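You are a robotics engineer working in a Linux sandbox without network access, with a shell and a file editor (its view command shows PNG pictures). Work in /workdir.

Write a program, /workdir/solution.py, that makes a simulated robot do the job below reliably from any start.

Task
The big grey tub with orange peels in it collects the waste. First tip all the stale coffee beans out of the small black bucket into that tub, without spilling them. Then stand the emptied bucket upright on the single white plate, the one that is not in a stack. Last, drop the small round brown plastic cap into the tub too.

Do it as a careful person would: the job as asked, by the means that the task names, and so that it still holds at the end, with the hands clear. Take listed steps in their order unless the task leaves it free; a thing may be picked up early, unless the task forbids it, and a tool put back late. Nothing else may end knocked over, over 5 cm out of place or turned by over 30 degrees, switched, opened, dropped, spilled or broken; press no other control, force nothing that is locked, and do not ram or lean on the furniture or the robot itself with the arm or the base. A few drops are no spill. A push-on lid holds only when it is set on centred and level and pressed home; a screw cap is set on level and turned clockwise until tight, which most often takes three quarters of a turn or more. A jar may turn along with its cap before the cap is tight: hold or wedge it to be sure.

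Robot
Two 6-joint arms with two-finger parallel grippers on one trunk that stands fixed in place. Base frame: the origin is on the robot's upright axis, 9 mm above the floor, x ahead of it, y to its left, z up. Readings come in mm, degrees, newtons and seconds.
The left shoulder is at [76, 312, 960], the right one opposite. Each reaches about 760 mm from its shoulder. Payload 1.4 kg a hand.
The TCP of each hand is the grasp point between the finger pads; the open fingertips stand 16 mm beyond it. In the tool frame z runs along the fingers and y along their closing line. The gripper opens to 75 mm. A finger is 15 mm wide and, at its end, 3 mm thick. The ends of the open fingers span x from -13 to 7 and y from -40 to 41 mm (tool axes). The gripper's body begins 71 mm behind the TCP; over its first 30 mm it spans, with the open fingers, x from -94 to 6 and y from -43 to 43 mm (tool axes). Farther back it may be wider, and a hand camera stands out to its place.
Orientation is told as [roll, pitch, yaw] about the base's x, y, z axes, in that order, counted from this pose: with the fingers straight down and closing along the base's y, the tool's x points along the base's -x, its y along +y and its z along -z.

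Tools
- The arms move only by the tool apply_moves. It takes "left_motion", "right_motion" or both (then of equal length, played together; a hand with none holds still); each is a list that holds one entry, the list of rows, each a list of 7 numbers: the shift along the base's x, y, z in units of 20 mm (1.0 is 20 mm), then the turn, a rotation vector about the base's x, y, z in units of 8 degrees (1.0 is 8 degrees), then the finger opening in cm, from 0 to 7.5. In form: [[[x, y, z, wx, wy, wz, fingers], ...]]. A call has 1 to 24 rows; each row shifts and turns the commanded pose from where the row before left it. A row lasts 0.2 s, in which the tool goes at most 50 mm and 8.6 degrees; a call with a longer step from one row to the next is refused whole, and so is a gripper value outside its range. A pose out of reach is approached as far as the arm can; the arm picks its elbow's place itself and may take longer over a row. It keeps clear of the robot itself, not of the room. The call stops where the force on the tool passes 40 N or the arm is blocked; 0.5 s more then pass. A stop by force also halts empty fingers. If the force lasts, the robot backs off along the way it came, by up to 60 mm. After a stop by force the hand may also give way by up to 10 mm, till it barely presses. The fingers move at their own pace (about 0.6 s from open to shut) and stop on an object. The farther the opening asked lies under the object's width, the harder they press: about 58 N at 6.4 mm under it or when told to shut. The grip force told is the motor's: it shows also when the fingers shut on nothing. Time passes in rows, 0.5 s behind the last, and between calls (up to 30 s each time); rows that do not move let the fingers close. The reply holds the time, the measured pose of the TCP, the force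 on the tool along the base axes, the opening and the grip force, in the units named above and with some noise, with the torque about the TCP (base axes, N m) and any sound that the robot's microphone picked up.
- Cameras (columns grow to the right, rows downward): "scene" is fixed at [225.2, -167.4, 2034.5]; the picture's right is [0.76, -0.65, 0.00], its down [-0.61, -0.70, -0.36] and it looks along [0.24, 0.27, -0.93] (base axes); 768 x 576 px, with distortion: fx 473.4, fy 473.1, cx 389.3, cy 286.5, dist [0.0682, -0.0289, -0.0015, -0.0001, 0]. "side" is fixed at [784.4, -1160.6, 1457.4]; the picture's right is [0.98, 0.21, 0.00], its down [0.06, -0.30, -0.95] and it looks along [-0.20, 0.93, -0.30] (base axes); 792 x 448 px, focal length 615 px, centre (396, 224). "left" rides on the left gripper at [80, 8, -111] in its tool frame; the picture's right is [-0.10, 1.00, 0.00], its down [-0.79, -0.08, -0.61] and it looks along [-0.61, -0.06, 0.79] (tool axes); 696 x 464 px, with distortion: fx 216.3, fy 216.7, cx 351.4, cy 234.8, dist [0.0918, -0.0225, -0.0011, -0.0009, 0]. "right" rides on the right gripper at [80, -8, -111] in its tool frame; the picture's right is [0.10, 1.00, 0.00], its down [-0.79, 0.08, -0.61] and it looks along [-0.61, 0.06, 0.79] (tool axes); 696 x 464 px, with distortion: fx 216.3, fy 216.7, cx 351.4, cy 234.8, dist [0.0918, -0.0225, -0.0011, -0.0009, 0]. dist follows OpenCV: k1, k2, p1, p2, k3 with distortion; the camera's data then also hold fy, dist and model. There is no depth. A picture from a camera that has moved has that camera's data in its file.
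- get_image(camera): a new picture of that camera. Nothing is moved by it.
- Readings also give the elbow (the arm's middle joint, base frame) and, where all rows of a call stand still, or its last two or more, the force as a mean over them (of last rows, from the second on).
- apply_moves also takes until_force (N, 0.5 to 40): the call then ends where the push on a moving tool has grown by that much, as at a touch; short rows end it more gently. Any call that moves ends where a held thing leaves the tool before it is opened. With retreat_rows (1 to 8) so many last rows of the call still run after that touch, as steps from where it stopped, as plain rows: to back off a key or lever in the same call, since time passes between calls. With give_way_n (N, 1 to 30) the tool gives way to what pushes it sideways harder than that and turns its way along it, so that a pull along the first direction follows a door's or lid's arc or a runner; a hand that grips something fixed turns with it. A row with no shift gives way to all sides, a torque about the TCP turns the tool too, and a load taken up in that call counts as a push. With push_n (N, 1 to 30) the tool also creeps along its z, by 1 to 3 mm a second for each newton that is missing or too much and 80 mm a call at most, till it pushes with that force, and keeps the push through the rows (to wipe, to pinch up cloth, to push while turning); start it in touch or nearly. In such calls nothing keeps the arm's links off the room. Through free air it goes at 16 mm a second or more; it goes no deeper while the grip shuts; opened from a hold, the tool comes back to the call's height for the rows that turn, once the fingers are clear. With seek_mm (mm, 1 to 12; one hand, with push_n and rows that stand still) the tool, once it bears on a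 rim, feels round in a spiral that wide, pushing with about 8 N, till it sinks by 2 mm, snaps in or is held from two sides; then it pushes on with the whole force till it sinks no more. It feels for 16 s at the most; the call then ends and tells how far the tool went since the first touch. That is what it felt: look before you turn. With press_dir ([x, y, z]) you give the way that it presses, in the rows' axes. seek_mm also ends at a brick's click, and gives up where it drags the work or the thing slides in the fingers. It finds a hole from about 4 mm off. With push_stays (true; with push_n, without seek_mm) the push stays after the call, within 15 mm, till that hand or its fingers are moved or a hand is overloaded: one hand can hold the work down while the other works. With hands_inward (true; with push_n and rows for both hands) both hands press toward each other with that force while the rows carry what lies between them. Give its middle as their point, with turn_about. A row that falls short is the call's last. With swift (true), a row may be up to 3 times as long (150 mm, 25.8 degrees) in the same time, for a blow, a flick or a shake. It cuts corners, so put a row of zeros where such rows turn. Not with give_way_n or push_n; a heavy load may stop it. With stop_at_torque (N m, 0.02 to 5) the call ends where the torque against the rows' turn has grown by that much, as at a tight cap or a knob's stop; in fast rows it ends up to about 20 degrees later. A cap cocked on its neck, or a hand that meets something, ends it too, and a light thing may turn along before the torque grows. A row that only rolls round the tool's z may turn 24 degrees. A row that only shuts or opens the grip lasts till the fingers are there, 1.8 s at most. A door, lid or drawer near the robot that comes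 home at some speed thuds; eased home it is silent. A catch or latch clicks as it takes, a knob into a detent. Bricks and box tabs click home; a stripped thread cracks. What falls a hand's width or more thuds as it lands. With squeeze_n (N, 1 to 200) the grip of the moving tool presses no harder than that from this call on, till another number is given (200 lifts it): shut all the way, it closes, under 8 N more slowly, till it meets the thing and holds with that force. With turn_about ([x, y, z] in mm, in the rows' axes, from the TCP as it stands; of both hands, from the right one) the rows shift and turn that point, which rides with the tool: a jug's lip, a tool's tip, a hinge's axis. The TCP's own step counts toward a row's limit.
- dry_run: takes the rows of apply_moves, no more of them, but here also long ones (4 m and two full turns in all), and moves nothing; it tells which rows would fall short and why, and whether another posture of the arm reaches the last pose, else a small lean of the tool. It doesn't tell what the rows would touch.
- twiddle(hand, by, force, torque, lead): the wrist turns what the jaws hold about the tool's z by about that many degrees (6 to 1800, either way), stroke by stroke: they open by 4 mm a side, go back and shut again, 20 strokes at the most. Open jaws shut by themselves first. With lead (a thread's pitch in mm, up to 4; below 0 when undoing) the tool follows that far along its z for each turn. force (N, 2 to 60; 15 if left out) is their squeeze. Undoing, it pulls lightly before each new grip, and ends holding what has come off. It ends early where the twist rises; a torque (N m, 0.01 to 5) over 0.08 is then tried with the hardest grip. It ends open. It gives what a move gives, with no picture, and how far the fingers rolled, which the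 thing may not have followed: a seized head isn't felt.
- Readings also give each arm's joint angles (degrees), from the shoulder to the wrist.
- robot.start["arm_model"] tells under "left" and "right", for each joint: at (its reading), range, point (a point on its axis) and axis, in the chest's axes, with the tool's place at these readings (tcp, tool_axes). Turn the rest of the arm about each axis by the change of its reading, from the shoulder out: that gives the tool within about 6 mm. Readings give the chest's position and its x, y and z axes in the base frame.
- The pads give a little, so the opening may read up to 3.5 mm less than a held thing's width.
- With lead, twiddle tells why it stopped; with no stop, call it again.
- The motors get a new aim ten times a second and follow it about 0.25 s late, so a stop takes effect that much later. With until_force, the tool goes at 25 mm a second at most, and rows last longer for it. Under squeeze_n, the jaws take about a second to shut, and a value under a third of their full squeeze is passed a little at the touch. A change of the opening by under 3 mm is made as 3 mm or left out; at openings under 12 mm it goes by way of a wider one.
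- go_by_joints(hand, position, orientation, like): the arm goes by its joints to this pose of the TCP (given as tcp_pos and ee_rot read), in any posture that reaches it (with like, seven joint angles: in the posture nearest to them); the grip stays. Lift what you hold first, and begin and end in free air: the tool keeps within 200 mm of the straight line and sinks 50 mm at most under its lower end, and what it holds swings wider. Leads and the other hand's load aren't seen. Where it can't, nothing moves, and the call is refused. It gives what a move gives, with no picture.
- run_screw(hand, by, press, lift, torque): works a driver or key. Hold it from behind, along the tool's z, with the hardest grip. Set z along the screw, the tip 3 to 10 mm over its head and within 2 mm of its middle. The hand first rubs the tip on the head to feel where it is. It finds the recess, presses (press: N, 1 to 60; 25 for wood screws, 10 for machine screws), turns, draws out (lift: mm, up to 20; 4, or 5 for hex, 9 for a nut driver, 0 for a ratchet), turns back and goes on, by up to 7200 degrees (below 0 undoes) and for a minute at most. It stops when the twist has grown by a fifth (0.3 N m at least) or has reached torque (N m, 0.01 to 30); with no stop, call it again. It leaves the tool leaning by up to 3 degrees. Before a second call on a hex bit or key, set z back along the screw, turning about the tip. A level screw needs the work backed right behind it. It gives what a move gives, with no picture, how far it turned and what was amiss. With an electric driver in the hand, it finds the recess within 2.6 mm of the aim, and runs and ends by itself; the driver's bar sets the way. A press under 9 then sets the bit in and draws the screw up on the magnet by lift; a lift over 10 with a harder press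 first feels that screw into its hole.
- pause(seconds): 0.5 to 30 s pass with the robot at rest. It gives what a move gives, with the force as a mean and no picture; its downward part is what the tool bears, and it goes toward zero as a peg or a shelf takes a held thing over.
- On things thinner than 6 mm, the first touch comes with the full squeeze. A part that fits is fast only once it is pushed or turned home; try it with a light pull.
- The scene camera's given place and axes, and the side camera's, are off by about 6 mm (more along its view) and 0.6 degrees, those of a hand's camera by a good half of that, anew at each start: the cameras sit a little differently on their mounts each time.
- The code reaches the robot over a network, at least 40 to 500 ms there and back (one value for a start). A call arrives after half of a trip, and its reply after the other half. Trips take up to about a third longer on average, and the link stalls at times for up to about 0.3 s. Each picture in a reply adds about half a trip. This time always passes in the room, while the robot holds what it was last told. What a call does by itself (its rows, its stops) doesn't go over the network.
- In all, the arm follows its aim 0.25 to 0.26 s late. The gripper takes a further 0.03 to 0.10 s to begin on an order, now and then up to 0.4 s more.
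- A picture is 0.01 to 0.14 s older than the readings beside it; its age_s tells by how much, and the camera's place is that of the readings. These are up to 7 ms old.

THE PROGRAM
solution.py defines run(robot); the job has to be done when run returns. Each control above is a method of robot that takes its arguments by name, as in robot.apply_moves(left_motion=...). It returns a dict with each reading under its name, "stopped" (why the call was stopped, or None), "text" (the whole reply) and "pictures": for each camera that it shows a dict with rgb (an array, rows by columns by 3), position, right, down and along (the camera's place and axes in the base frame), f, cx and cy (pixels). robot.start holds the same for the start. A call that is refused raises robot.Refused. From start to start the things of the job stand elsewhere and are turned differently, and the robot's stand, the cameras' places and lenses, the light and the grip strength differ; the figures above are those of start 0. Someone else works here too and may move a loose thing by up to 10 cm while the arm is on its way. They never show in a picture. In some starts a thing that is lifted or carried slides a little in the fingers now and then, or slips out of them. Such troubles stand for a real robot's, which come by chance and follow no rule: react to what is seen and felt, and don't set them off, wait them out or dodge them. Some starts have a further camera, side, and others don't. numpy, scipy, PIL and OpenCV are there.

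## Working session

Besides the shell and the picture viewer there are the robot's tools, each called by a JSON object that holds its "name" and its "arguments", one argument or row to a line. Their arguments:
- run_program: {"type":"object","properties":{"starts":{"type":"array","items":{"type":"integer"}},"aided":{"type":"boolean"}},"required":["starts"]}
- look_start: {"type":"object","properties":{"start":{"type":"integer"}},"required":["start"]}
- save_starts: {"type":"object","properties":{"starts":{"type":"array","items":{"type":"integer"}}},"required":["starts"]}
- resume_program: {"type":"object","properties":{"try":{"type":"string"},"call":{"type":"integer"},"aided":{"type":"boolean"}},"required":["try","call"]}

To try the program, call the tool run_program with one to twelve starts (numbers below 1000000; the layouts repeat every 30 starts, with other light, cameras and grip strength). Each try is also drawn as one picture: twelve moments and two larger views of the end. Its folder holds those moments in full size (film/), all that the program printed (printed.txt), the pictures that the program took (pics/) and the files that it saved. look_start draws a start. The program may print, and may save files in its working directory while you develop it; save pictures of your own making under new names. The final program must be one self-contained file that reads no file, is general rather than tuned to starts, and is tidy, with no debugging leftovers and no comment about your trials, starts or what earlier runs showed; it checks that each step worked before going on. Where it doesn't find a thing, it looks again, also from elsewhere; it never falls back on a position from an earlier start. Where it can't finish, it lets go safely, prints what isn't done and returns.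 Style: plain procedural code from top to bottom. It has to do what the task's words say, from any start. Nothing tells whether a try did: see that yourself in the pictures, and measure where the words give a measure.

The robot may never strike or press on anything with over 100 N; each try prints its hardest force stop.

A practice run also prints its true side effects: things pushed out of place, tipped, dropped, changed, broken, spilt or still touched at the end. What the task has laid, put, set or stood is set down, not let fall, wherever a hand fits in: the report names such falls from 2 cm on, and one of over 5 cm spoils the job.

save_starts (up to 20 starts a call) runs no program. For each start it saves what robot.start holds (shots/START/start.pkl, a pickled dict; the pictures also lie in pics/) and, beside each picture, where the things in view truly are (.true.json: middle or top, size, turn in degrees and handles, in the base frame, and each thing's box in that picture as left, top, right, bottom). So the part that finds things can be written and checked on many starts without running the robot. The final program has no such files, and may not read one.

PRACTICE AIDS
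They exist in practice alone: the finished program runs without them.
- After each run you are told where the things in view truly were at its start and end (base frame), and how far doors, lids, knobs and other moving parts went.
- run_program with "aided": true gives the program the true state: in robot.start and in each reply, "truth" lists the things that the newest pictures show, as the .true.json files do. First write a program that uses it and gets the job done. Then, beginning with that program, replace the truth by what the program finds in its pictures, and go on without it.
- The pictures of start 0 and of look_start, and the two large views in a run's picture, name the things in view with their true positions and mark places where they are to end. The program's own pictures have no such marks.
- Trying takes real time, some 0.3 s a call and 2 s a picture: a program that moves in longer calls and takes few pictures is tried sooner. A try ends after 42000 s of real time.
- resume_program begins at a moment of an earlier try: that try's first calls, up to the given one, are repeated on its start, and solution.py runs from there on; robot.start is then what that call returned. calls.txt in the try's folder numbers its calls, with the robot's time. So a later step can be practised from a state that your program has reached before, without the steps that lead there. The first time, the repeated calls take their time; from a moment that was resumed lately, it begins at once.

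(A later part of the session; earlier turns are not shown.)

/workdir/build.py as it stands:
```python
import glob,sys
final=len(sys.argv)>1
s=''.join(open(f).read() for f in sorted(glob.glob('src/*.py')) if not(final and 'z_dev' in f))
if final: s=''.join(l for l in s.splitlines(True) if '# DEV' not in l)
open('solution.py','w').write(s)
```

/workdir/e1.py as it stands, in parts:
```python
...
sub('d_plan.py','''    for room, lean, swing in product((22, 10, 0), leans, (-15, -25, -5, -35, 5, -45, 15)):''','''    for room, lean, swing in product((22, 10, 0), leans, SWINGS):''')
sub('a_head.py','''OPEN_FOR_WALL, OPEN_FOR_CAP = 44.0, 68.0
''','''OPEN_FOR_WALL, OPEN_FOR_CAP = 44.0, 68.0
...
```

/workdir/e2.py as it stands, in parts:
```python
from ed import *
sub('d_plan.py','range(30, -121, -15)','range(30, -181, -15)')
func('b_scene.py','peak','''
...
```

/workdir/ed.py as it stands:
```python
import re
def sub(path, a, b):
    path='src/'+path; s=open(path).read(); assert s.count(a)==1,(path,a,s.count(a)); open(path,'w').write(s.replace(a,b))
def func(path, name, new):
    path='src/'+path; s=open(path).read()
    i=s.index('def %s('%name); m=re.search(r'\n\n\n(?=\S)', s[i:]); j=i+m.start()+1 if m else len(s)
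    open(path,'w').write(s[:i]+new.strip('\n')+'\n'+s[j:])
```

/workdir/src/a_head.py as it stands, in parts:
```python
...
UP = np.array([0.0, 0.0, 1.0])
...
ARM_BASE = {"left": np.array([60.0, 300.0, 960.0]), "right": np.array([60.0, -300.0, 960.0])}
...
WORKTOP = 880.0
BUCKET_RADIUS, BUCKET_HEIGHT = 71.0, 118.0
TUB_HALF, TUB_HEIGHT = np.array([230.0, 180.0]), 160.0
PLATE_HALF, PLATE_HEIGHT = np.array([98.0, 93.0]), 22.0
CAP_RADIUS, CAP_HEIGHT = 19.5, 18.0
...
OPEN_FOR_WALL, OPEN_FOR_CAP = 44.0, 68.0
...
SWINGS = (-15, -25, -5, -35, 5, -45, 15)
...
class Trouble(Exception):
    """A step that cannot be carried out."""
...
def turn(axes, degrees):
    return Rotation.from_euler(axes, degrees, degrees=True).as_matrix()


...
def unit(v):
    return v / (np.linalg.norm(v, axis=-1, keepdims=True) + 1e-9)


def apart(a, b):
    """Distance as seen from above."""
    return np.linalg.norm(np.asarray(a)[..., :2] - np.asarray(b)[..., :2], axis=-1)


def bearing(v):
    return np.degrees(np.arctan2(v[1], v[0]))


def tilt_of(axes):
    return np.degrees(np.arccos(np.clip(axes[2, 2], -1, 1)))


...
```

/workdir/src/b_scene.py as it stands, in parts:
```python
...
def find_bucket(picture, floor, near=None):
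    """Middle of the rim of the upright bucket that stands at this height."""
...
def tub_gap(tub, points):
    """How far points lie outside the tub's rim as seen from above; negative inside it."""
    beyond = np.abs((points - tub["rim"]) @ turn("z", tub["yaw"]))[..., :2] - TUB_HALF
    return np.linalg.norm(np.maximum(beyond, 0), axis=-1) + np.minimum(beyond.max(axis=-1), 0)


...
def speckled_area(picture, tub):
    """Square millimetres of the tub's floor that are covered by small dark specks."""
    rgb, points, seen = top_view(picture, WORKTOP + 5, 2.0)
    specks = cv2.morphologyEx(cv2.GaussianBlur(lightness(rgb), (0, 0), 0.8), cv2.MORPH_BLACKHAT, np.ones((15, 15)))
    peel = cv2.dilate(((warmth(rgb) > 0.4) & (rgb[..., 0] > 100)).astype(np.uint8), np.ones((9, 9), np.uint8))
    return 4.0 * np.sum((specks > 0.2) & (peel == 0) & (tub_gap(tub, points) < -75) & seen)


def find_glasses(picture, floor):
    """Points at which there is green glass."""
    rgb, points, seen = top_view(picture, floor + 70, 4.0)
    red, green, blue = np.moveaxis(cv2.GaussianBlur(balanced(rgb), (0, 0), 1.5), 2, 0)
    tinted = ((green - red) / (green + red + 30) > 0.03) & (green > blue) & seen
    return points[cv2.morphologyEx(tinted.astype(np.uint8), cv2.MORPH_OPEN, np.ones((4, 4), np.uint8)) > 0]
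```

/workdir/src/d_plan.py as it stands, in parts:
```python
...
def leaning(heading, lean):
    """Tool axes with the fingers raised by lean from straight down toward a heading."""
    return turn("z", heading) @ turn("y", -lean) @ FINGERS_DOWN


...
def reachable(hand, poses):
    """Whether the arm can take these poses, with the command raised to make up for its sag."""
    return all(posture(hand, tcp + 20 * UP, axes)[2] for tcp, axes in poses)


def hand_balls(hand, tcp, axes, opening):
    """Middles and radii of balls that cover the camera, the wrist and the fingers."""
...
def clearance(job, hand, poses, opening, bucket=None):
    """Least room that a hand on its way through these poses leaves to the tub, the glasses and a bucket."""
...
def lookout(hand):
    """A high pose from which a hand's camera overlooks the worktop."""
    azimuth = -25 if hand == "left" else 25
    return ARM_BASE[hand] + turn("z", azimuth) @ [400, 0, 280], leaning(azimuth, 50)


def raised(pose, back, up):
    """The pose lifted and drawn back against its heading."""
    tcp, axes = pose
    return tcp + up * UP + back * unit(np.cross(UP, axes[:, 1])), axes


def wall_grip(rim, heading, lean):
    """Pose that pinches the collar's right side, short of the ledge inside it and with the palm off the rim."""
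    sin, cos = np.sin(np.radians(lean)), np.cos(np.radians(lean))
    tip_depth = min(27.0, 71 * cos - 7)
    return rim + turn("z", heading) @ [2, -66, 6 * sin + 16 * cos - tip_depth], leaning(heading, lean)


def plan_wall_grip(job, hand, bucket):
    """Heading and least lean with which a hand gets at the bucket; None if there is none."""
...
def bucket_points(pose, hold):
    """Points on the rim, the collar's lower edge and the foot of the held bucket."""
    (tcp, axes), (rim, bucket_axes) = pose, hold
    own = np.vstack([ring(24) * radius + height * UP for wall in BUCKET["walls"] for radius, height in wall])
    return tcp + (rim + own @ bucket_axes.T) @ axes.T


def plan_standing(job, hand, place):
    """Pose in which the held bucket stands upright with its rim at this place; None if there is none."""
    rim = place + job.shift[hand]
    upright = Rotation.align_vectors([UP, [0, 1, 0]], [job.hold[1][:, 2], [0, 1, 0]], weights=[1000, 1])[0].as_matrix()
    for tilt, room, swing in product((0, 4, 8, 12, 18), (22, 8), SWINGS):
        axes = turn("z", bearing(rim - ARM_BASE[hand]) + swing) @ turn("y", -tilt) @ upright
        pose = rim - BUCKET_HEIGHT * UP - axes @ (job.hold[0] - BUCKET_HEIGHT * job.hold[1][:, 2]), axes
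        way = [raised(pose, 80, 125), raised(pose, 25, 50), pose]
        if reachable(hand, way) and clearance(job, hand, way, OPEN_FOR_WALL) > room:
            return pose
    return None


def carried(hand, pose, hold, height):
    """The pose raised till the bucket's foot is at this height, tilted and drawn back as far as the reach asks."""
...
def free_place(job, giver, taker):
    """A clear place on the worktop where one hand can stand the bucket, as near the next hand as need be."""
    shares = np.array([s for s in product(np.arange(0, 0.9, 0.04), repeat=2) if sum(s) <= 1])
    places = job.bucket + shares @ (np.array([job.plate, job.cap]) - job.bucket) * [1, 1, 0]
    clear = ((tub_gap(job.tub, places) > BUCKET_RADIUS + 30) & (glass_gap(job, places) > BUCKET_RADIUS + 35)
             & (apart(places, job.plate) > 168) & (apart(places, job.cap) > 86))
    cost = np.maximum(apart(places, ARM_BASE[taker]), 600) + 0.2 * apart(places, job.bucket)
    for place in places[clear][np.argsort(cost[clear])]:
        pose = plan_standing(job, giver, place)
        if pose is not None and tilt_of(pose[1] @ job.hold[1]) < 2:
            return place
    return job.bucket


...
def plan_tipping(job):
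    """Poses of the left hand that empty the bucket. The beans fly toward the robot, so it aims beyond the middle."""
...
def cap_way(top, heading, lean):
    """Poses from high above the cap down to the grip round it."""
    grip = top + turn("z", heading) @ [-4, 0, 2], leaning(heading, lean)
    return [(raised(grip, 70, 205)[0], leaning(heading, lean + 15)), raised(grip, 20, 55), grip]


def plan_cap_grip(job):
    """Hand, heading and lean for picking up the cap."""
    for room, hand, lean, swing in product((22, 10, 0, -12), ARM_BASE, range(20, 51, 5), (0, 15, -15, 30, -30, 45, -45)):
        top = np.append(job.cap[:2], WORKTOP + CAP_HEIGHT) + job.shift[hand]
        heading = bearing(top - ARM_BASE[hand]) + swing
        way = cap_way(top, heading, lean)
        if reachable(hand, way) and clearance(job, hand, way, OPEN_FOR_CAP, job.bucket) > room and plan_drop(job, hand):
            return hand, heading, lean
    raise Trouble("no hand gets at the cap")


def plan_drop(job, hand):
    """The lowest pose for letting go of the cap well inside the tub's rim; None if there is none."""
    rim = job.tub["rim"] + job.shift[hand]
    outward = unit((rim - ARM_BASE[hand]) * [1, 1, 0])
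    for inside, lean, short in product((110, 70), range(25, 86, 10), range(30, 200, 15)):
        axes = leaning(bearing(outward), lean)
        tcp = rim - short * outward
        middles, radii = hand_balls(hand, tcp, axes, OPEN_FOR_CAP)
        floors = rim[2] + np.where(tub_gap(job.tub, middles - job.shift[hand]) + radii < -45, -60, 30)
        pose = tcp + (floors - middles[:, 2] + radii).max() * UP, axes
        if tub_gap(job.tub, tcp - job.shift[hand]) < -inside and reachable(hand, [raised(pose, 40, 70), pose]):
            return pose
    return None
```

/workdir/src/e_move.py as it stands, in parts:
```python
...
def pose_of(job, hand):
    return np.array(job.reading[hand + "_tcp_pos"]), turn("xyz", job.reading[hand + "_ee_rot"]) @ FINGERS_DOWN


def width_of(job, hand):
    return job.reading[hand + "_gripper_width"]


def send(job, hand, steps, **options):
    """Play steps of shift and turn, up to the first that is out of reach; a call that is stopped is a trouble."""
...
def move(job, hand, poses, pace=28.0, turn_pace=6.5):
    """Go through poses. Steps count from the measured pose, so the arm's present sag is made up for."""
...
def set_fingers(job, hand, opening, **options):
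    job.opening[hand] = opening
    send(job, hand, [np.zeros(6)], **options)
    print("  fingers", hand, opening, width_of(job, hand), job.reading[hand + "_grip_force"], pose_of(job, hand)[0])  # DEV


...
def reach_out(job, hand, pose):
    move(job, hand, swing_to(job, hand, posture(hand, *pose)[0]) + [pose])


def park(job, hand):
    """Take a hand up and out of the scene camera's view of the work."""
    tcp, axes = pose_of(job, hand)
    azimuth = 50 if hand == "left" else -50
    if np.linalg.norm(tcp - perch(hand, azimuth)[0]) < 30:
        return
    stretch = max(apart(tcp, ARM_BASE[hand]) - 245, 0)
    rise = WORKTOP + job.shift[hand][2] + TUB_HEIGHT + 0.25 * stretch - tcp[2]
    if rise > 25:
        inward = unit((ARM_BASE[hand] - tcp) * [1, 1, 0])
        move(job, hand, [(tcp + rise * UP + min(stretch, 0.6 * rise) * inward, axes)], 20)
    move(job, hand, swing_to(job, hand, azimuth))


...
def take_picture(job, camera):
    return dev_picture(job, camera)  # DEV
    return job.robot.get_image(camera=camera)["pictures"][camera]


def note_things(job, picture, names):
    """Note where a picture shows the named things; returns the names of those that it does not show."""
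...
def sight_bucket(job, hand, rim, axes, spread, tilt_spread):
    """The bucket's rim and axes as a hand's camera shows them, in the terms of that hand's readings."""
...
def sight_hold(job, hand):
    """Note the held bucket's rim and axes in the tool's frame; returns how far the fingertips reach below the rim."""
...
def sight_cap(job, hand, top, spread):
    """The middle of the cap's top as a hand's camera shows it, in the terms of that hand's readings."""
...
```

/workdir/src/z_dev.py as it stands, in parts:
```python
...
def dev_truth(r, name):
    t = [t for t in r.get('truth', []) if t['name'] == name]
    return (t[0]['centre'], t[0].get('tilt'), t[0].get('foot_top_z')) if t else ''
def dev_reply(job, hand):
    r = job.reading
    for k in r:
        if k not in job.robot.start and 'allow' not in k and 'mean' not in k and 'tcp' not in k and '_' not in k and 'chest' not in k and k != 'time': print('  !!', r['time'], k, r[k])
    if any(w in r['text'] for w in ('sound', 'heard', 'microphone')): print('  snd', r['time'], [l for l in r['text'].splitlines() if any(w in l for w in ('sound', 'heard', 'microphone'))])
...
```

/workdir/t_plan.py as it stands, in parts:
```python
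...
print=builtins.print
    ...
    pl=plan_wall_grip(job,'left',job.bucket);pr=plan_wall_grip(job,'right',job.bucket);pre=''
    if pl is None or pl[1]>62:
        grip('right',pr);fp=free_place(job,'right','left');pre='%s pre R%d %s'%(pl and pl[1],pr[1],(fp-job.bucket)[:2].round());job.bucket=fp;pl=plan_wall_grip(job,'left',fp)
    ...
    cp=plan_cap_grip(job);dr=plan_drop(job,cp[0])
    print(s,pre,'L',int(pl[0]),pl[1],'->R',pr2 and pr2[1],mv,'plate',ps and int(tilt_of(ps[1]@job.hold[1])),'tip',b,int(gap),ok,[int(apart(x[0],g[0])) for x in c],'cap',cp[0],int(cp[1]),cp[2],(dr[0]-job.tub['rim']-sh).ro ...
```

```bash
cd /workdir && cat > e4.py <<'E'
from ed import *
func('d_plan.py','plan_standing','''
def plan_standing(job, hand, place):
    """Pose in which the held bucket stands with its rim at this place, as upright as can be; None if there is none."""
    rim = place + job.shift[hand]
    sideways = [0, 1, 0]
    upright = Rotation.align_vectors([job.plumb, sideways], [job.hold[1][:, 2], sideways], [1000, 1])[0].as_matrix()
    for tilt, room, swing in product((0, 4, 8, 12, 18), (22, 8), SWINGS):
        stance = turn("z", bearing(rim - ARM_BASE[hand]) + swing) @ turn("y", -tilt)
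        pose = rim + BUCKET_HEIGHT * (stance[:, 2] - UP) - stance @ upright @ job.hold[0], stance @ upright
        way = [raised(pose, 80, 125), raised(pose, 25, 50), pose]
        if reachable(hand, way) and clearance(job, hand, way, OPEN_FOR_WALL) > room:
            return pose
    return None
''')
sub('d_plan.py','tilt_of(pose[1] @ job.hold[1]) < 2','tilt_of(pose[1] @ job.hold[1]) < 9')
sub('d_plan.py','[400, 0, 280], leaning(azimuth, 50)','[420, 0, 270], leaning(azimuth, 56)')
func('d_plan.py','plan_drop','''
def plan_drop(job, hand):
    """Poses from above the tub down to where the cap is let go, well inside the rim; None if there are none."""
    rim = job.tub["rim"] + job.shift[hand]
    outward = unit((rim - ARM_BASE[hand]) * [1, 1, 0])
    for inside, lean, short in product((130, 100, 70), range(25, 86, 10), range(0, 200, 15)):
        axes = leaning(bearing(outward), lean)
        tcp = rim - short * outward
        middles, radii = hand_balls(hand, tcp, axes, OPEN_FOR_CAP)
        floors = rim[2] + np.where(tub_gap(job.tub, middles - job.shift[hand]) + radii < -45, -40, 30)
        rise = (floors - middles[:, 2] + radii).max()
        above = tcp - 30 * outward + (max(rise, 30) + 55) * UP, leaning(bearing(outward), max(lean, 45))
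        way = [above, (tcp + rise * UP, axes)]
        if tub_gap(job.tub, tcp - job.shift[hand]) < -inside and reachable(hand, way):
            return way
    return None
''')
sub('d_plan.py','turn("z", heading) @ [-4, 0, 2]','turn("z", heading) @ [-4, 0, 4]')
sub('d_plan.py','(raised(grip, 70, 205)[0], leaning(heading, lean + 15))','(raised(grip, 30, 215)[0], leaning(heading, lean + 18))')
sub('e_move.py','TUB_HEIGHT + 0.25 * stretch - tcp[2]','TUB_HEIGHT - 20 + 0.3 * stretch - tcp[2]')
func('e_move.py','settle','''
def settle(job, hand, pose, within=3.0, pace=12.0, rounds=5):
    """Go to a pose and work off what the soft joints leave."""
    for _ in range(rounds):
        move(job, hand, [pose], pace, 4)
        if np.linalg.norm(pose_of(job, hand)[0] - pose[0]) < within:
            break
''')
func('e_move.py','sink','''
def nudge(job, hand, shifts):
    send(job, hand, [np.append(shift, np.zeros(3)) for shift in shifts])


def shake(job, hand):
    nudge(job, hand, np.outer([20, -20, 20, -20, 20, -20, 0, 0, 0], UP))
''')
sub('a_head.py','PLATE_HALF, PLATE_HEIGHT = np.array([98.0, 93.0]), 22.0','PLATE_HALF, PLATE_HEIGHT, PLATE_FLOOR = np.array([98.0, 93.0]), 22.0, 8.0')
E
python3 e4.py
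cat > src/f_job.py <<'E'


# ---------------------------------------------------------------- handling the bucket

def check_hold(job, hand):
    if sight_hold(job, hand) < 12:
        raise Trouble("the bucket has slid to the fingertips")


def pick_bucket(job, hand):
    """Pinch the bucket's wall and lift it a little."""
    plan = plan_wall_grip(job, hand, job.bucket)
    if plan is None:
        raise Trouble(f"the {hand} hand does not get at the bucket")
    print("plan", hand, plan)  # DEV
    rim, axes = job.bucket + job.shift[hand], np.eye(3)
    job.opening[hand] = OPEN_FOR_WALL
    reach_out(job, hand, raised(wall_grip(rim, *plan), 80, 125))
    for spread, back, up, within in ((22, 25, 55, 8), (10, 0, 10, 6), (6, 0, 0, 2.5)):
        expected = rim
        rim, axes = sight_bucket(job, hand, rim, axes, spread, 3.5)
        if apart(rim, expected) > 12 + 1.3 * spread:
            raise Trouble("the bucket is no longer where it was")
        settle(job, hand, raised(wall_grip(rim, *plan), back, up), within, 15)
    # The standing bucket shows how this hand's readings are shifted and tilted against the scene.
    job.shift[hand], job.plumb = rim - job.bucket, axes[:, 2] @ turn("z", plan[0])
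    set_fingers(job, hand, 0, squeeze_n=200)
    if not 1.5 < width_of(job, hand) < 16:
        raise Trouble("the fingers do not shut cleanly on the bucket's wall")
    tcp, tool = pose_of(job, hand)
    job.load[hand], job.hold = "bucket", ((rim - tcp) @ tool, tool.T @ axes)
    settle(job, hand, carried(hand, (tcp, tool), job.hold, rim[2] - BUCKET_HEIGHT + 25), 10, 8)
    check_hold(job, hand)


def standing_pose(job, hand, place):
    pose = plan_standing(job, hand, place)
    if pose is None:
        raise Trouble(f"the {hand} hand does not reach the bucket's place")
    return pose


def hover(job, hand, place):
    """Carry the bucket at its present height to above a place, then down to just over it."""
    pose = standing_pose(job, hand, place)
    low = place[2] + job.shift[hand][2] - BUCKET_HEIGHT + 40
    high = max(bucket_points(pose_of(job, hand), job.hold)[:, 2].min(), low + 10)
    way = [carried(hand, pose, job.hold, height) for height in np.arange(high, low, -60)]
    move(job, hand, [carried(hand, pose_of(job, hand), job.hold, high)] + way, 18, 4)
    settle(job, hand, carried(hand, pose, job.hold, low), 6)


def stand_bucket(job, hand, place):
    """Lower the hovering bucket till it bears, let go and draw back."""
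    pose = standing_pose(job, hand, place)
    move(job, hand, [raised(pose, 0, 20)], 8, 3)
    move(job, hand, [raised(pose, 0, 8)], 6, 3)
    stalls = 0
    for _ in range(18):
        before = pose_of(job, hand)[0]
        nudge(job, hand, [np.append((pose[0] - before)[:2] / 2, -4)])
        height = pose_of(job, hand)[0][2]
        stalls = stalls + 1 if before[2] - height < 1.5 else 0
        print("   down", stalls, pose_of(job, hand)[0] - pose[0], job.reading[hand + "_wrist_force"], dev_truth(job.reading, "table bin"))  # DEV
        # Well above the expected height, a short stall is only the joints' friction.
        if stalls >= (2 if height < pose[0][2] + 8 else 6):
            break
    nudge(job, hand, [4 * stalls * UP])
    set_fingers(job, hand, 34)
    job.load[hand], job.bucket = None, place
    pose = pose_of(job, hand)
    move(job, hand, [raised(pose, 22, 60), raised(pose, 85, 135)], 15)


def set_aside(job, hand, taker):
    """Stand the held bucket on the worktop, within reach of the hand that takes it next."""
    place = free_place(job, hand, taker)
    hover(job, hand, place)
    stand_bucket(job, hand, place)


def fetch_bucket(job, hand):
    """Pick up the bucket; where it stands too far off for a deep pinch, the other hand first brings it nearer."""
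    other = "right" if hand == "left" else "left"
    lean, other_lean = ((plan_wall_grip(job, h, job.bucket) or (0, 90))[1] for h in (hand, other))
    if lean > 64 and other_lean < lean - 5:
        pick_bucket(job, other)
        set_aside(job, other, hand)
        park(job, other)
        survey(job, ["bucket"], ["plate", "cap"])
    pick_bucket(job, hand)


# ---------------------------------------------------------------- handling the cap

def check_cap_held(job, hand):
    if not 12 < width_of(job, hand) < 46:
        raise Trouble("the cap is not in the fingers")


def pick_cap(job):
    """Grip the cap gently and lift it above the tub's rim; returns the hand that has it."""
    hand, heading, lean = plan_cap_grip(job)
    print("cap plan", hand, heading, lean)  # DEV
    top = np.append(job.cap[:2], WORKTOP + CAP_HEIGHT) + job.shift[hand]
    job.opening[hand] = OPEN_FOR_CAP
    job.cap_way = cap_way(top, heading, lean)
    reach_out(job, hand, job.cap_way[0])
    settle(job, hand, job.cap_way[1], 8, 20)
    for spread, up in ((12, 22), (6, 0)):
        top = sight_cap(job, hand, top, spread)
        job.cap_way = cap_way(top, heading, lean)
        settle(job, hand, raised(job.cap_way[2], 0, up), rounds=3)
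    set_fingers(job, hand, 0, squeeze_n=20)
    check_cap_held(job, hand)
    job.load[hand] = "cap"
    for pose in job.cap_way[1::-1]:
        move(job, hand, [pose], 20)
        check_cap_held(job, hand)
    return hand


def release_cap(job, hand):
    """Open the fingers, and shake them till they shut on nothing: the light cap can cling to a pad."""
    for _ in range(4):
        if width_of(job, hand) < 1.5:
            break
        set_fingers(job, hand, OPEN_FOR_CAP)
        shake(job, hand)
        job.reading = job.robot.pause(seconds=3)
        dev_reply(job, hand)  # DEV
        set_fingers(job, hand, 0)
    else:
        raise Trouble("the cap does not leave the fingers")
    set_fingers(job, hand, OPEN_FOR_WALL)
    job.load[hand], job.cap_dropped = None, over_tub(job, hand, 0)


def over_tub(job, hand, margin):
    return tub_gap(job.tub, pose_of(job, hand)[0] - job.shift[hand]) < -margin


# ---------------------------------------------------------------- the job

def tip_beans(job):
    fetch_bucket(job, "left")
    height = job.tub["rim"][2] + job.shift["left"][2] + 40
    start = pose_of(job, "left")
    move(job, "left", [carried("left", start, job.hold, h) for h in (height - 110, height - 55, height)], 20, 4)
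    check_hold(job, "left")
    note_things(job, take_picture(job, "scene"), ["tub"])
    move(job, "left", plan_tipping(job)[:1], 20, 4)
    check_hold(job, "left")
    poses = plan_tipping(job)
    for pose in poses[1:]:
        move(job, "left", [pose], 10, 2.5)
    shake(job, "left")
    job.tipped = tilt_of(pose_of(job, "left")[1] @ job.hold[1]) > 120
    print("tilt", tilt_of(pose_of(job, "left")[1] @ job.hold[1]))  # DEV
    move(job, "left", [raised(pose, 0, 10) for pose in poses[-2:0:-1]], 20, 5)
    settle(job, "left", poses[0], 10, 20)
    sight_hold(job, "left")
    note_things(job, take_picture(job, "scene"), ["plate", "cap"])
    set_aside(job, "left", "right")


def bucket_to_plate(job):
    fetch_bucket(job, "right")
    place = np.append(job.plate[:2], WORKTOP + PLATE_FLOOR + BUCKET_HEIGHT)
    for _ in range(3):
        hover(job, "right", place)
        sight_hold(job, "right")
        picture = take_picture(job, "scene")
        note_things(job, picture, ["plate"])
        tcp, axes = pose_of(job, "right")
        rim = tcp + axes @ job.hold[0] - job.shift["right"]
        seen = find_bucket(picture, rim[2] - BUCKET_HEIGHT, rim)
        print("hover rim", rim, seen, LOG[-1])  # DEV
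        if seen is not None and apart(seen, rim) < 45:
            job.shift["right"] += rim - seen
        place = np.append(job.plate[:2], place[2])
        if apart(place, rim) < 15:
            break
    stand_bucket(job, "right", place)


def drop_cap(job):
    hand = pick_cap(job)
    note_things(job, take_picture(job, "scene"), ["tub"])
    way = plan_drop(job, hand)
    if way is None:
        raise Trouble("the tub is out of reach for the cap")
    for pose in way:
        move(job, hand, [pose], 22)
    release_cap(job, hand)
    take_picture(job, hand)  # DEV
    move(job, hand, way[:1])


def clear_hands(job):
    """Put down what is held, open both hands and take them out of the way."""
    for hand in ARM_BASE:
        holding = width_of(job, hand) > 1.5
        if job.load[hand] == "bucket" and holding:
            set_aside(job, hand, hand)
        if job.load[hand] == "cap":
            if holding and not over_tub(job, hand, 50):
                move(job, hand, job.cap_way, 15)
            release_cap(job, hand)
        job.load[hand] = None
        if job.opening[hand] < 30:
            set_fingers(job, hand, np.clip(width_of(job, hand) + 25, OPEN_FOR_WALL, 75))
        park(job, hand)


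def steps_done(job):
    """How many of the three steps hold, as seen with the hands out of the way."""
    picture, unseen = survey(job, ["tub", "bucket", "plate"] + ["cap"] * (job.cap is None), ["cap"])
    specks = speckled_area(picture, job.tub)
    print("specks", specks)  # DEV
    if job.bare_tub is None:
        job.bare_tub = specks
    job.beans_seen |= job.tipped and specks > job.bare_tub + 1000
    if not job.beans_seen:
        return 0
    on_plate = find_bucket(picture, WORKTOP + PLATE_FLOOR, job.plate)
    print("onplate", on_plate, job.plate)  # DEV
    if on_plate is None or apart(on_plate, job.plate) > (35 if job.cap_dropped else 18):
        return 1
    if not job.cap_dropped and unseen:
        survey(job, ["cap"])
    return 3 if job.cap_dropped and unseen else 2


def run(robot):
    job = SimpleNamespace(
        robot=robot, reading=robot.start, opening=dict.fromkeys(ARM_BASE, OPEN_FOR_WALL), load=dict.fromkeys(ARM_BASE),
        shift={hand: np.zeros(3) for hand in ARM_BASE}, hold=None, plumb=UP, cap_way=None,
        tub=None, bucket=None, plate=None, cap=None, glasses=None,
        bare_tub=None, tipped=False, beans_seen=False, cap_dropped=False)
    steps = (tip_beans, bucket_to_plate, drop_cap)
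    open_points = ("the beans are not in the tub", "the bucket is not on the plate", "the cap is not in the tub")
    done, tries = 0, [0, 0, 0]
    for _ in range(20):
        try:
            clear_hands(job)
            done = steps_done(job)
            if done == len(steps) or tries[done] == 5:
                break
            tries[done] += 1
            steps[done](job)
        except Trouble as trouble:
            print("Setback:", trouble)
    print("Not done: " + "; ".join(open_points[done:]) if done < len(steps) else "Done.")
E
cat > e5.py <<'E'
from ed import *
func('e_move.py','survey','''
def survey(job, needed, others=()):
    """Find things afresh from above, and needed ones that are hidden there with the other cameras.

    Returns the picture from above and those of the other things that it does not show.
    """
    picture = take_picture(job, "scene")
    job.glasses = find_glasses(picture, WORKTOP)
    missing = note_things(job, picture, needed)
    for camera in ("scene", "side", "right", "left"):
        if missing and camera in job.robot.start["pictures"]:
            if camera in ARM_BASE:
                reach_out(job, camera, lookout(camera))
            missing = note_things(job, take_picture(job, camera), missing)
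            if camera in ARM_BASE:
                park(job, camera)
    if missing:
        raise Trouble(f"the {missing[0]} is not to be seen")
    return picture, note_things(job, picture, others)
''')
E
python3 e5.py; python3 build.py; sed -i 's/if pl is None or pl\[1\]>62:/job.plumb=UP\n    if (pl or (0,90))[1]>64 and (pr or (0,90))[1]<(pl or (0,90))[1]-5:/; s/(dr\[0\]-job/(dr[1][0]-job/' t_plan.py; python3 t_plan.py | cut -c1-140 | awk '{print}' | sed 's/tip .*cap/cap/'; python3 -c "
from solution import *
import builtins
builtins.print(reachable('left',[lookout('left')]))"
cat > summ.py <<'E'
import sys,glob,re
for d in sorted(glob.glob('runs/%s*'%sys.argv[1]),key=lambda x:(x[:8],int(x.split('start')[1]))):
    try: L=open(d+'/log.txt').read().replace('np.float64','')
    except FileNotFoundError: continue
    f=lambda p:re.findall(p,L,re.M)
    mn=lambda x:min(map(float,x)) if x else None
    print(d[5:],'lean',[a[0]+b for a,b in f(r'^plan (\w+) .*, (\d+)\)')],'w',f(r'fingers \w+ 0 ([\d.]+)'),'depth',[int(float(x)) for x in f(r'depth ([-\d.]+)')],'specks',[int(float(x)) for x in f(r'^specks (.*)')],'capm',f(r'cap .*match (.*)'),'bm',mn(f(r'bucket .*match (.*)')),'pl',mn(f(r"found plate.*'plate', ([\d.]+)")),'oor',len(f('out of reach')),'t',f(r'mv ([\d.]+)')[-1])
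E
```

```text
0  L -28 54 ->R 50 [-47. -37.] plate 0 cap left -32 20 [-75.  -5.   7.] 0.1
1  L -25 54 ->R 54 [-65. -45.] plate 0 cap left -12 25 [-75.  -8. -15.] 0.0
2 69 pre R50 [-42.   4.] L -40 60 ->R 45 [0. 0.] plate 0 cap left -25 40 [-74.  11.  78.
3  L -25 60 ->R 50 [-95. -58.] plate 0 cap left -29 25 [-90.  -9.   7.] 0.1
4  L -40 54 ->R 45 [0. 0.] plate 0 cap left -41 25 [-90.   9.  30.] 0.1
5  L -44 54 ->R 50 [-5.  2.] plate 0 cap left -33 25 [-44.  -7.  30.] 0.0
6  L -41 57 ->R 50 [-48. -18.] plate 0 cap left -33 25 [-90.  -3.   7.] 0.1
7  L -25 63 ->R 50 [-13. -11.] plate 0 cap left -12 30 [-45.   5. -26.] 0.0
8  L -49 63 ->R 50 [0. 0.] plate 0 cap left -42 40 [-90.   7.  54.] 0.1
9  L -50 54 ->R 45 [0. 0.] plate 0 cap left -41 30 [-75.   8.  54.] 0.1
10  L -24 57 ->R 50 [ -5. -12.] plate 0 cap left -8 30 [-15.   1. -26.] 0.0
11  L -37 54 ->R 50 [0. 0.] plate 0 cap left -43 25 [-60.   0.   7.] 0.0
12  L -38 60 ->R 50 [0. 0.] plate 0 cap left -39 30 [-75.   4.   7.] 0.1
13  L -31 54 ->R 50 [-19. -11.] plate 0 cap left -32 25 [-90.  -4.  30.] 0.1
14  L -30 54 ->R 45 [-2. -8.] plate 0 cap left -16 30 [-15.   1.   7.] 0.0
15  L -45 60 ->R 50 [-21.  -4.] plate 0 cap left -33 25 [-75.  -1.  54.] 0.1
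16  L -41 54 ->R 45 [0. 0.] plate 0 cap left -31 25 [-45.   6. -26.] 0.0
17  L -39 54 ->R 50 [-46. -21.] plate 0 cap left -30 25 [-75.  -4.  54.] 0.1
18 72 pre R54 [-42.   8.] L -40 63 ->R 50 [0. 0.] plate 0 cap left -24 40 [-89.  10.  30.
19 72 pre R57 [-60.   4.] L -48 60 ->R 50 [0. 0.] plate 0 cap left -38 40 [-90.   8.   7.
20 66 pre R54 [-88.   2.] L -39 54 ->R 45 [0. 0.] plate 0 cap left -40 30 [-74.   9.  54.]
21  L -27 54 ->R 50 [-53. -38.] plate 0 cap left -33 20 [-75.  -5.   7.] 0.0
22  L -42 66 ->R 54 [-46. -40.] plate 0 cap left -32 40 [-30.   2.  31.] 0.1
23  L -29 54 ->R 50 [-78. -76.] plate 0 cap left -21 20 [-73. -19.   7.] 0.1
24  L -40 54 ->R 50 [-38. -15.] plate 0 cap left -30 25 [-75.  -6.   7.] 0.0
25  L -40 63 ->R 50 [-71. -41.] plate 0 cap left -16 35 [-90.  -7. -15.] 0.0
26  L -35 57 ->R 50 [-12. -17.] plate 0 cap left -38 35 [-75.   6.  54.] 0.1
27  L -55 54 ->R 45 [0. 0.] plate 0 cap left -48 30 [-90.   7. -15.] 0.0
28  L -47 54 ->R 50 [0. 0.] plate 0 cap left -34 20 [-90.  -7.   7.] 0.0
29  L -33 63 ->R 50 [-132.  -59.] plate 0 cap left -24 25 [-30.  -4.  31.] 0.1
False
```

{"name": "run_program", "arguments": {
  "starts": [2,5,22,29],
  "aided": true
}}

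```text
start 2: the program ran to its end; ended at 199 s after 104 calls; force stops 0; side effects: none; picture: runs/011_start2/film.png
truly, at the start (base frame, mm): table bin middle [620.0, -84.0, 930.0], turned -86.0 degrees; bussing tub middle [692.0, 204.0, 951.0], turned 176.0 degrees; breakfast plate middle [474.0, -354.0, 882.0], turned 172.0 degrees; lid middle [490.0, -71.0, 880.0], turned 86.0 degrees; squeezed orange peel middle [598.0, 221.0, 889.0], turned -104.0 degrees; clean bench third drawer middle [551.0, -71.0, 738.0], slid to 0.0 (shut 0.0, open 350.0); clean bench second drawer middle [593.0, 477.0, 738.0], slid to 0.0 (shut 0.0, open 350.0); water-spotted glass middle [680.0, -346.0, 915.0], turned 86.0 degrees; juice glass middle [687.0, -256.0, 915.0], turned 86.0 degrees; clean bench fourth drawer middle [509.0, -619.0, 738.0], slid to 0.0 (shut 0.0, open 350.0); squeezed orange peel middle [690.0, 184.0, 889.0], turned -144.0 degrees; glass polisher switch middle [636.0, -589.0, 930.0], turned to -11.0 degrees (shut -11.0, open 11.0)
truly, at the end (base frame, mm): table bin middle [479.0, -356.0, 938.0], turned -110.0 degrees; bussing tub middle [692.0, 204.0, 951.0], turned 176.0 degrees; breakfast plate middle [474.0, -354.0, 882.0], turned 172.0 degrees; lid middle [725.0, 138.0, 884.0], turned 79.0 degrees
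truly, parts that move: clean bench third drawer slides from 0 (shut) to 350 (open) mm: 0 at the start, 0 to 0 on the way, 0 at the end; clean bench second drawer slides from 0 (shut) to 350 (open) mm: 0 at the start, 0 to 0 on the way, 0 at the end; clean bench fourth drawer slides from 0 (shut) to 350 (open) mm: 0 at the start, 0 to 0 on the way, 0 at the end; glass polisher switch turns from -11 (shut) to 11 (open) degrees: -11 at the start, -11 to -11 on the way, -11 at the end; polisher brush turns from 0 (shut) to 360 (open) degrees: 0 at the start, 0 to 0 on the way, 0 at the end
Done.

start 5: the program ran to its end; ended at 211 s after 111 calls; force stops 1, the hardest at 40 N; side effects: none; picture: runs/011_start5/film.png
truly, at the start (base frame, mm): table bin middle [590.0, -9.0, 929.0], turned -89.0 degrees; bussing tub middle [594.0, 390.0, 950.0], turned -71.0 degrees; breakfast plate middle [506.0, -291.0, 882.0], turned 36.0 degrees; lid middle [457.0, 32.0, 879.0], turned 94.0 degrees; squeezed orange peel middle [615.0, 297.0, 889.0], turned 9.0 degrees; squeezed orange peel middle [553.0, 476.0, 889.0], turned -71.0 degrees; clean bench third drawer middle [566.0, 92.0, 738.0], slid to 0.0 (shut 0.0, open 350.0); squeezed orange peel middle [613.0, 396.0, 889.0], turned -31.0 degrees; clean bench fourth drawer middle [604.0, -457.0, 738.0], slid to 0.0 (shut 0.0, open 350.0); glass polisher switch middle [726.0, -408.0, 929.0], turned to -11.0 degrees (shut -11.0, open 11.0)
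truly, at the end (base frame, mm): table bin middle [517.0, -283.0, 938.0], turned -126.0 degrees; bussing tub middle [594.0, 390.0, 950.0], turned -71.0 degrees; breakfast plate middle [506.0, -291.0, 882.0], turned 36.0 degrees; lid middle [583.0, 385.0, 895.0], turned -107.0 degrees; squeezed orange peel middle [553.0, 476.0, 889.0], turned -71.0 degrees
truly, parts that move: clean bench third drawer slides from 0 (shut) to 350 (open) mm: 0 at the start, 0 to 0 on the way, 0 at the end; clean bench fourth drawer slides from 0 (shut) to 350 (open) mm: 0 at the start, 0 to 0 on the way, 0 at the end; glass polisher switch turns from -11 (shut) to 11 (open) degrees: -11 at the start, -11 to -11 on the way, -11 at the end; dishwasher switch turns from -11 (shut) to 11 (open) degrees: -11 at the start, -11 to -11 on the way, -11 at the end; eighth double wall unit light button slides from 0 (shut) to 2 (open) mm: -0 at the start, -0 to -0 on the way, -0 at the end; polisher brush turns from 0 (shut) to 360 (open) degrees: 0 at the start, 0 to 0 on the way, 0 at the end
Setback: stopped in row 2 (left hand): the force on the tool passed its limit at 40 N (the readings are from after the stop); the commanded pose is now the measured one
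Done.

start 22: the program ran to its end; ended at 281 s after 167 calls; force stops 0; side effects: none; picture: runs/011_start22/film.png
truly, at the start (base frame, mm): table bin middle [665.0, -13.0, 945.0], turned 173.0 degrees; bussing tub middle [754.0, 254.0, 966.0], turned 173.0 degrees; breakfast plate middle [556.0, -211.0, 898.0], turned 64.0 degrees; lid middle [542.0, -13.0, 895.0], turned 83.0 degrees; clean bench third drawer middle [644.0, -109.0, 753.0], slid to 0.0 (shut 0.0, open 350.0); squeezed orange peel middle [661.0, 275.0, 905.0], turned -107.0 degrees; water-spotted glass middle [763.0, -389.0, 930.0], turned 83.0 degrees; juice glass middle [773.0, -299.0, 930.0], turned 83.0 degrees; clean bench fourth drawer middle [581.0, -656.0, 753.0], slid to 0.0 (shut 0.0, open 350.0); clean bench second drawer middle [708.0, 437.0, 753.0], slid to 0.0 (shut 0.0, open 350.0)
truly, at the end (base frame, mm): table bin middle [552.0, -208.0, 954.0], turned -172.0 degrees; bussing tub middle [754.0, 254.0, 966.0], turned 173.0 degrees; breakfast plate middle [556.0, -211.0, 898.0], turned 64.0 degrees; lid middle [755.0, 345.0, 908.0], turned -84.0 degrees
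truly, parts that move: clean bench third drawer slides from 0 (shut) to 350 (open) mm: 0 at the start, 0 to 0 on the way, 0 at the end; clean bench fourth drawer slides from 0 (shut) to 350 (open) mm: 0 at the start, 0 to 0 on the way, 0 at the end; clean bench second drawer slides from 0 (shut) to 350 (open) mm: 0 at the start, 0 to 0 on the way, 0 at the end; glass polisher switch turns from -11 (shut) to 11 (open) degrees: -11 at the start, -11 to -11 on the way, -11 at the end
Setback: the left hand does not see the bucket where it should be
Setback: the bucket has slid to the fingertips
Done.

start 29: the program ran to its end; ended at 216 s after 105 calls; force stops 0; side effects: none; picture: runs/011_start29/film.png
truly, at the start (base frame, mm): table bin middle [694.0, 87.0, 947.0], turned 86.0 degrees; bussing tub middle [752.0, 393.0, 968.0], turned 177.0 degrees; breakfast plate middle [599.0, -235.0, 900.0], turned 42.0 degrees; lid middle [506.0, 96.0, 897.0], turned 83.0 degrees; clean bench fourth drawer middle [608.0, -464.0, 756.0], slid to 0.0 (shut 0.0, open 350.0); squeezed orange peel middle [657.0, 408.0, 907.0], turned -103.0 degrees; glass polisher switch middle [737.0, -439.0, 947.0], turned to -11.0 degrees (shut -11.0, open 11.0); water-spotted glass middle [790.0, -198.0, 932.0], turned 83.0 degrees; clean bench third drawer middle [672.0, 82.0, 756.0], slid to 0.0 (shut 0.0, open 350.0); juice glass middle [801.0, -108.0, 932.0], turned 83.0 degrees; squeezed orange peel middle [750.0, 373.0, 907.0], turned -143.0 degrees
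truly, at the end (base frame, mm): table bin middle [607.0, -233.0, 956.0], turned 54.0 degrees; bussing tub middle [752.0, 393.0, 968.0], turned 177.0 degrees; breakfast plate middle [599.0, -235.0, 900.0], turned 42.0 degrees; lid middle [720.0, 467.0, 911.0], turned -151.0 degrees
truly, parts that move: clean bench fourth drawer slides from 0 (shut) to 350 (open) mm: 0 at the start, 0 to 0 on the way, 0 at the end; glass polisher switch turns from -11 (shut) to 11 (open) degrees: -11 at the start, -11 to -11 on the way, -11 at the end; clean bench third drawer slides from 0 (shut) to 350 (open) mm: 0 at the start, 0 to 0 on the way, 0 at the end; eighth double wall unit light button slides from 0 (shut) to 2 (open) mm: -0 at the start, -0 to -0 on the way, -0 at the end; polisher brush turns from 0 (shut) to 360 (open) degrees: 0 at the start, 0 to 0 on the way, 0 at the end
Done.
```

```bash
cd /workdir; python3 summ.py 011; sed 's/np.float64//g' runs/011_start5/log.txt | cut -c1-165 | grep -B14 -A5 Setback; echo; grep -A14 "hover rim" runs/011_start5/log.txt | cut -c1-150|grep -v "  mv"; grep onplate runs/011_start5/log.txt
```

```text
011_start2 lean ['l63', 'r45'] w ['13.4', '10.4', '38.1', '0.0'] depth [25, 28, 26, 28, 25, 25] specks [424, 8120, 8152, 9320] capm ['0.34', '0.27'] bm 0.32 pl 0.28 oor 0 t 195.6
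011_start5 lean ['l54', 'r45'] w ['12.7', '4.2', '38.2', '0.0'] depth [33, 33, 34, 32, 25, 25] specks [1140, 12320, 12428, 12608, 12668] capm ['0.34', '0.33', '0.35', '0.31'] bm 0.57 pl 0.45 oor 0 t 210.5
011_start22 lean ['l63', 'l54', 'l54', 'r50'] w ['13.0', '4.3', '10.1', '8.6', '38.5', '0.0'] depth [4, 29, 27, 31, 31, 25, 26] specks [308, 292, 368, 6792, 6880, 6928] capm ['0.34', '0.26'] bm 0.14 pl 0.51 oor 1 t 280.5
011_start29 lean ['l60', 'r50'] w ['11.4', '6.2', '38.5', '0.0'] depth [27, 26, 27, 28, 31, 31] specks [856, 8384, 8532, 9180] capm ['0.39', '0.38'] bm 0.2 pl 0.36 oor 1 t 215.0
found plate [ 512. -292.  902.] [('bucket', 0.81), ('plate', 0.5)]
found cap [458.   26.  892.6] [('cap', 0.14), ('cap2', 0.03)]
specks 12428.0
onplate [ 518. -292. 1006.] [ 512. -292.  902.]
cap plan left -34.75962622528605 20
  mv 148.3 left [ 427.9   49.1 1119.1] err [-0.1  4.5  1.7] [-0.4 -0.4  0.4] F [-6.4, 5.4, -8.1] w 68.4 [34 20 53 68 90  0]
  mv 150.7 left [434.8  38.1 959.5] err [-1.4 -0.8  2.1] [ 0.1  0.1 -0. ] F [-3.4, 1.8, -1.5] w 68.4 [35 34 66 61 90  0]
  pic left ([517.0, -283.0, 938.0], 0, [879.0, 997.0]) ([457.0, 32.0, 879.0], 0, [870.0, 888.0])
fit 14 cap left [462.1  12.6 887. ] moved [  6.2 -12.6 -11.3] tilt [2.1 2.1] match 0.34
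  mv 152.9 left [457.9  17.3 911.8] err [-0.9  2.4 -1.2] [ 0.3  0.5 -0.1] F [-4.7, 4.3, -0.7] w 68.4 [35 42 62 56 90  0]
  pic left ([517.0, -283.0, 938.0], 0, [879.0, 997.0]) ([457.0, 32.0, 879.0], 0, [870.0, 888.0])
fit 15 cap left [457.9  16.8 886.9] moved [-4.3  4.2 -0.1] tilt [1.8 4.1] match 0.33
  !! 154.6 stops so far 1, the hardest at 40 N
  !! 154.6 stopped in row 2 (left hand) the force on the tool passed its limit at 40 N (the readings are from after the stop); the commanded pose is now the measured
Setback: stopped in row 2 (left hand): the force on the tool passed its limit at 40 N (the readings are from after the stop); the commanded pose is now the measured 
  !! 157.6 stops so far 1, the hardest at 40 N
  mv 157.6 left [ 365.1   82.7 1089.3] err [ 5.  -3.7 -4.1] [-0.1 -0.2  0.2] F [-1.3, -0.1, -3.5] w 68.4 [35 21 53 86 90  1]
  !! 162.4 stops so far 1, the hardest at 40 N
  mv 162.4 left [ 235.2  515.1 1164.1] err [-4.8  0.6  4.1] [ 0.   0.3 -0.8] F [-0.8, -2.2, -3.4] w 68.4 [-52 -21  88  65  88  -2]
  pic scene ([517.0, -283.0, 938.0], 0, [879.0, 997.0]) ([457.0, 32.0, 879.0], 0, [870.0, 888.0])

hover rim [ 508.2 -297.3 1044.2] [ 508.  -300.  1044.2] ('bucket', 0.8297337293624878)
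   down 0 [-0.1  0.9  5.4] [0.6, -0.3, 1.4] ([512.0, -283.0, 945.0], 0, [885.0, 1004.0])
   down 0 [0.2 0.8 1.2] [1.0, 0.1, 1.6] ([512.0, -283.0, 941.0], 0, [881.0, 1000.0])
   down 0 [ 0.7 -0.5 -1.5] [-1.3, -0.2, 2.1] ([513.0, -283.0, 938.0], 0, [878.0, 998.0])
   down 1 [ 3.3 -0.  -1.5] [1.0, -0.6, 2.8] ([516.0, -283.0, 939.0], 1, [878.0, 1000.0])
   down 2 [ 3.  -0.2 -1.4] [1.5, 0.1, 4.6] ([516.0, -283.0, 939.0], 2, [877.0, 1001.0])
  fingers right 34 34.1 0.1 [ 500.9 -345.   988.2]
  pic scene ([517.0, -283.0, 938.0], 0, [879.0, 997.0]) ([457.0, 32.0, 879.0], 0, [870.0, 888.0])
found tub {'rim': array([ 596.,  386., 1040.]), 'yaw': np.float64(-70.5)} [('bucket', 0.83), ('tub', 0.71)]
found bucket [ 518. -298.  998.] [('tub', 0.71), ('bucket', 0.81)]
found plate [ 512. -292.  902.] [('bucket', 0.81), ('plate', 0.5)]
onplate None [ 510. -296.  902.]
onplate [ 518. -292. 1006.] [ 512. -292.  902.]
onplate [ 518. -292. 1006.] [ 512. -292.  902.]
onplate [ 518. -292. 1006.] [ 512. -292.  902.]
```

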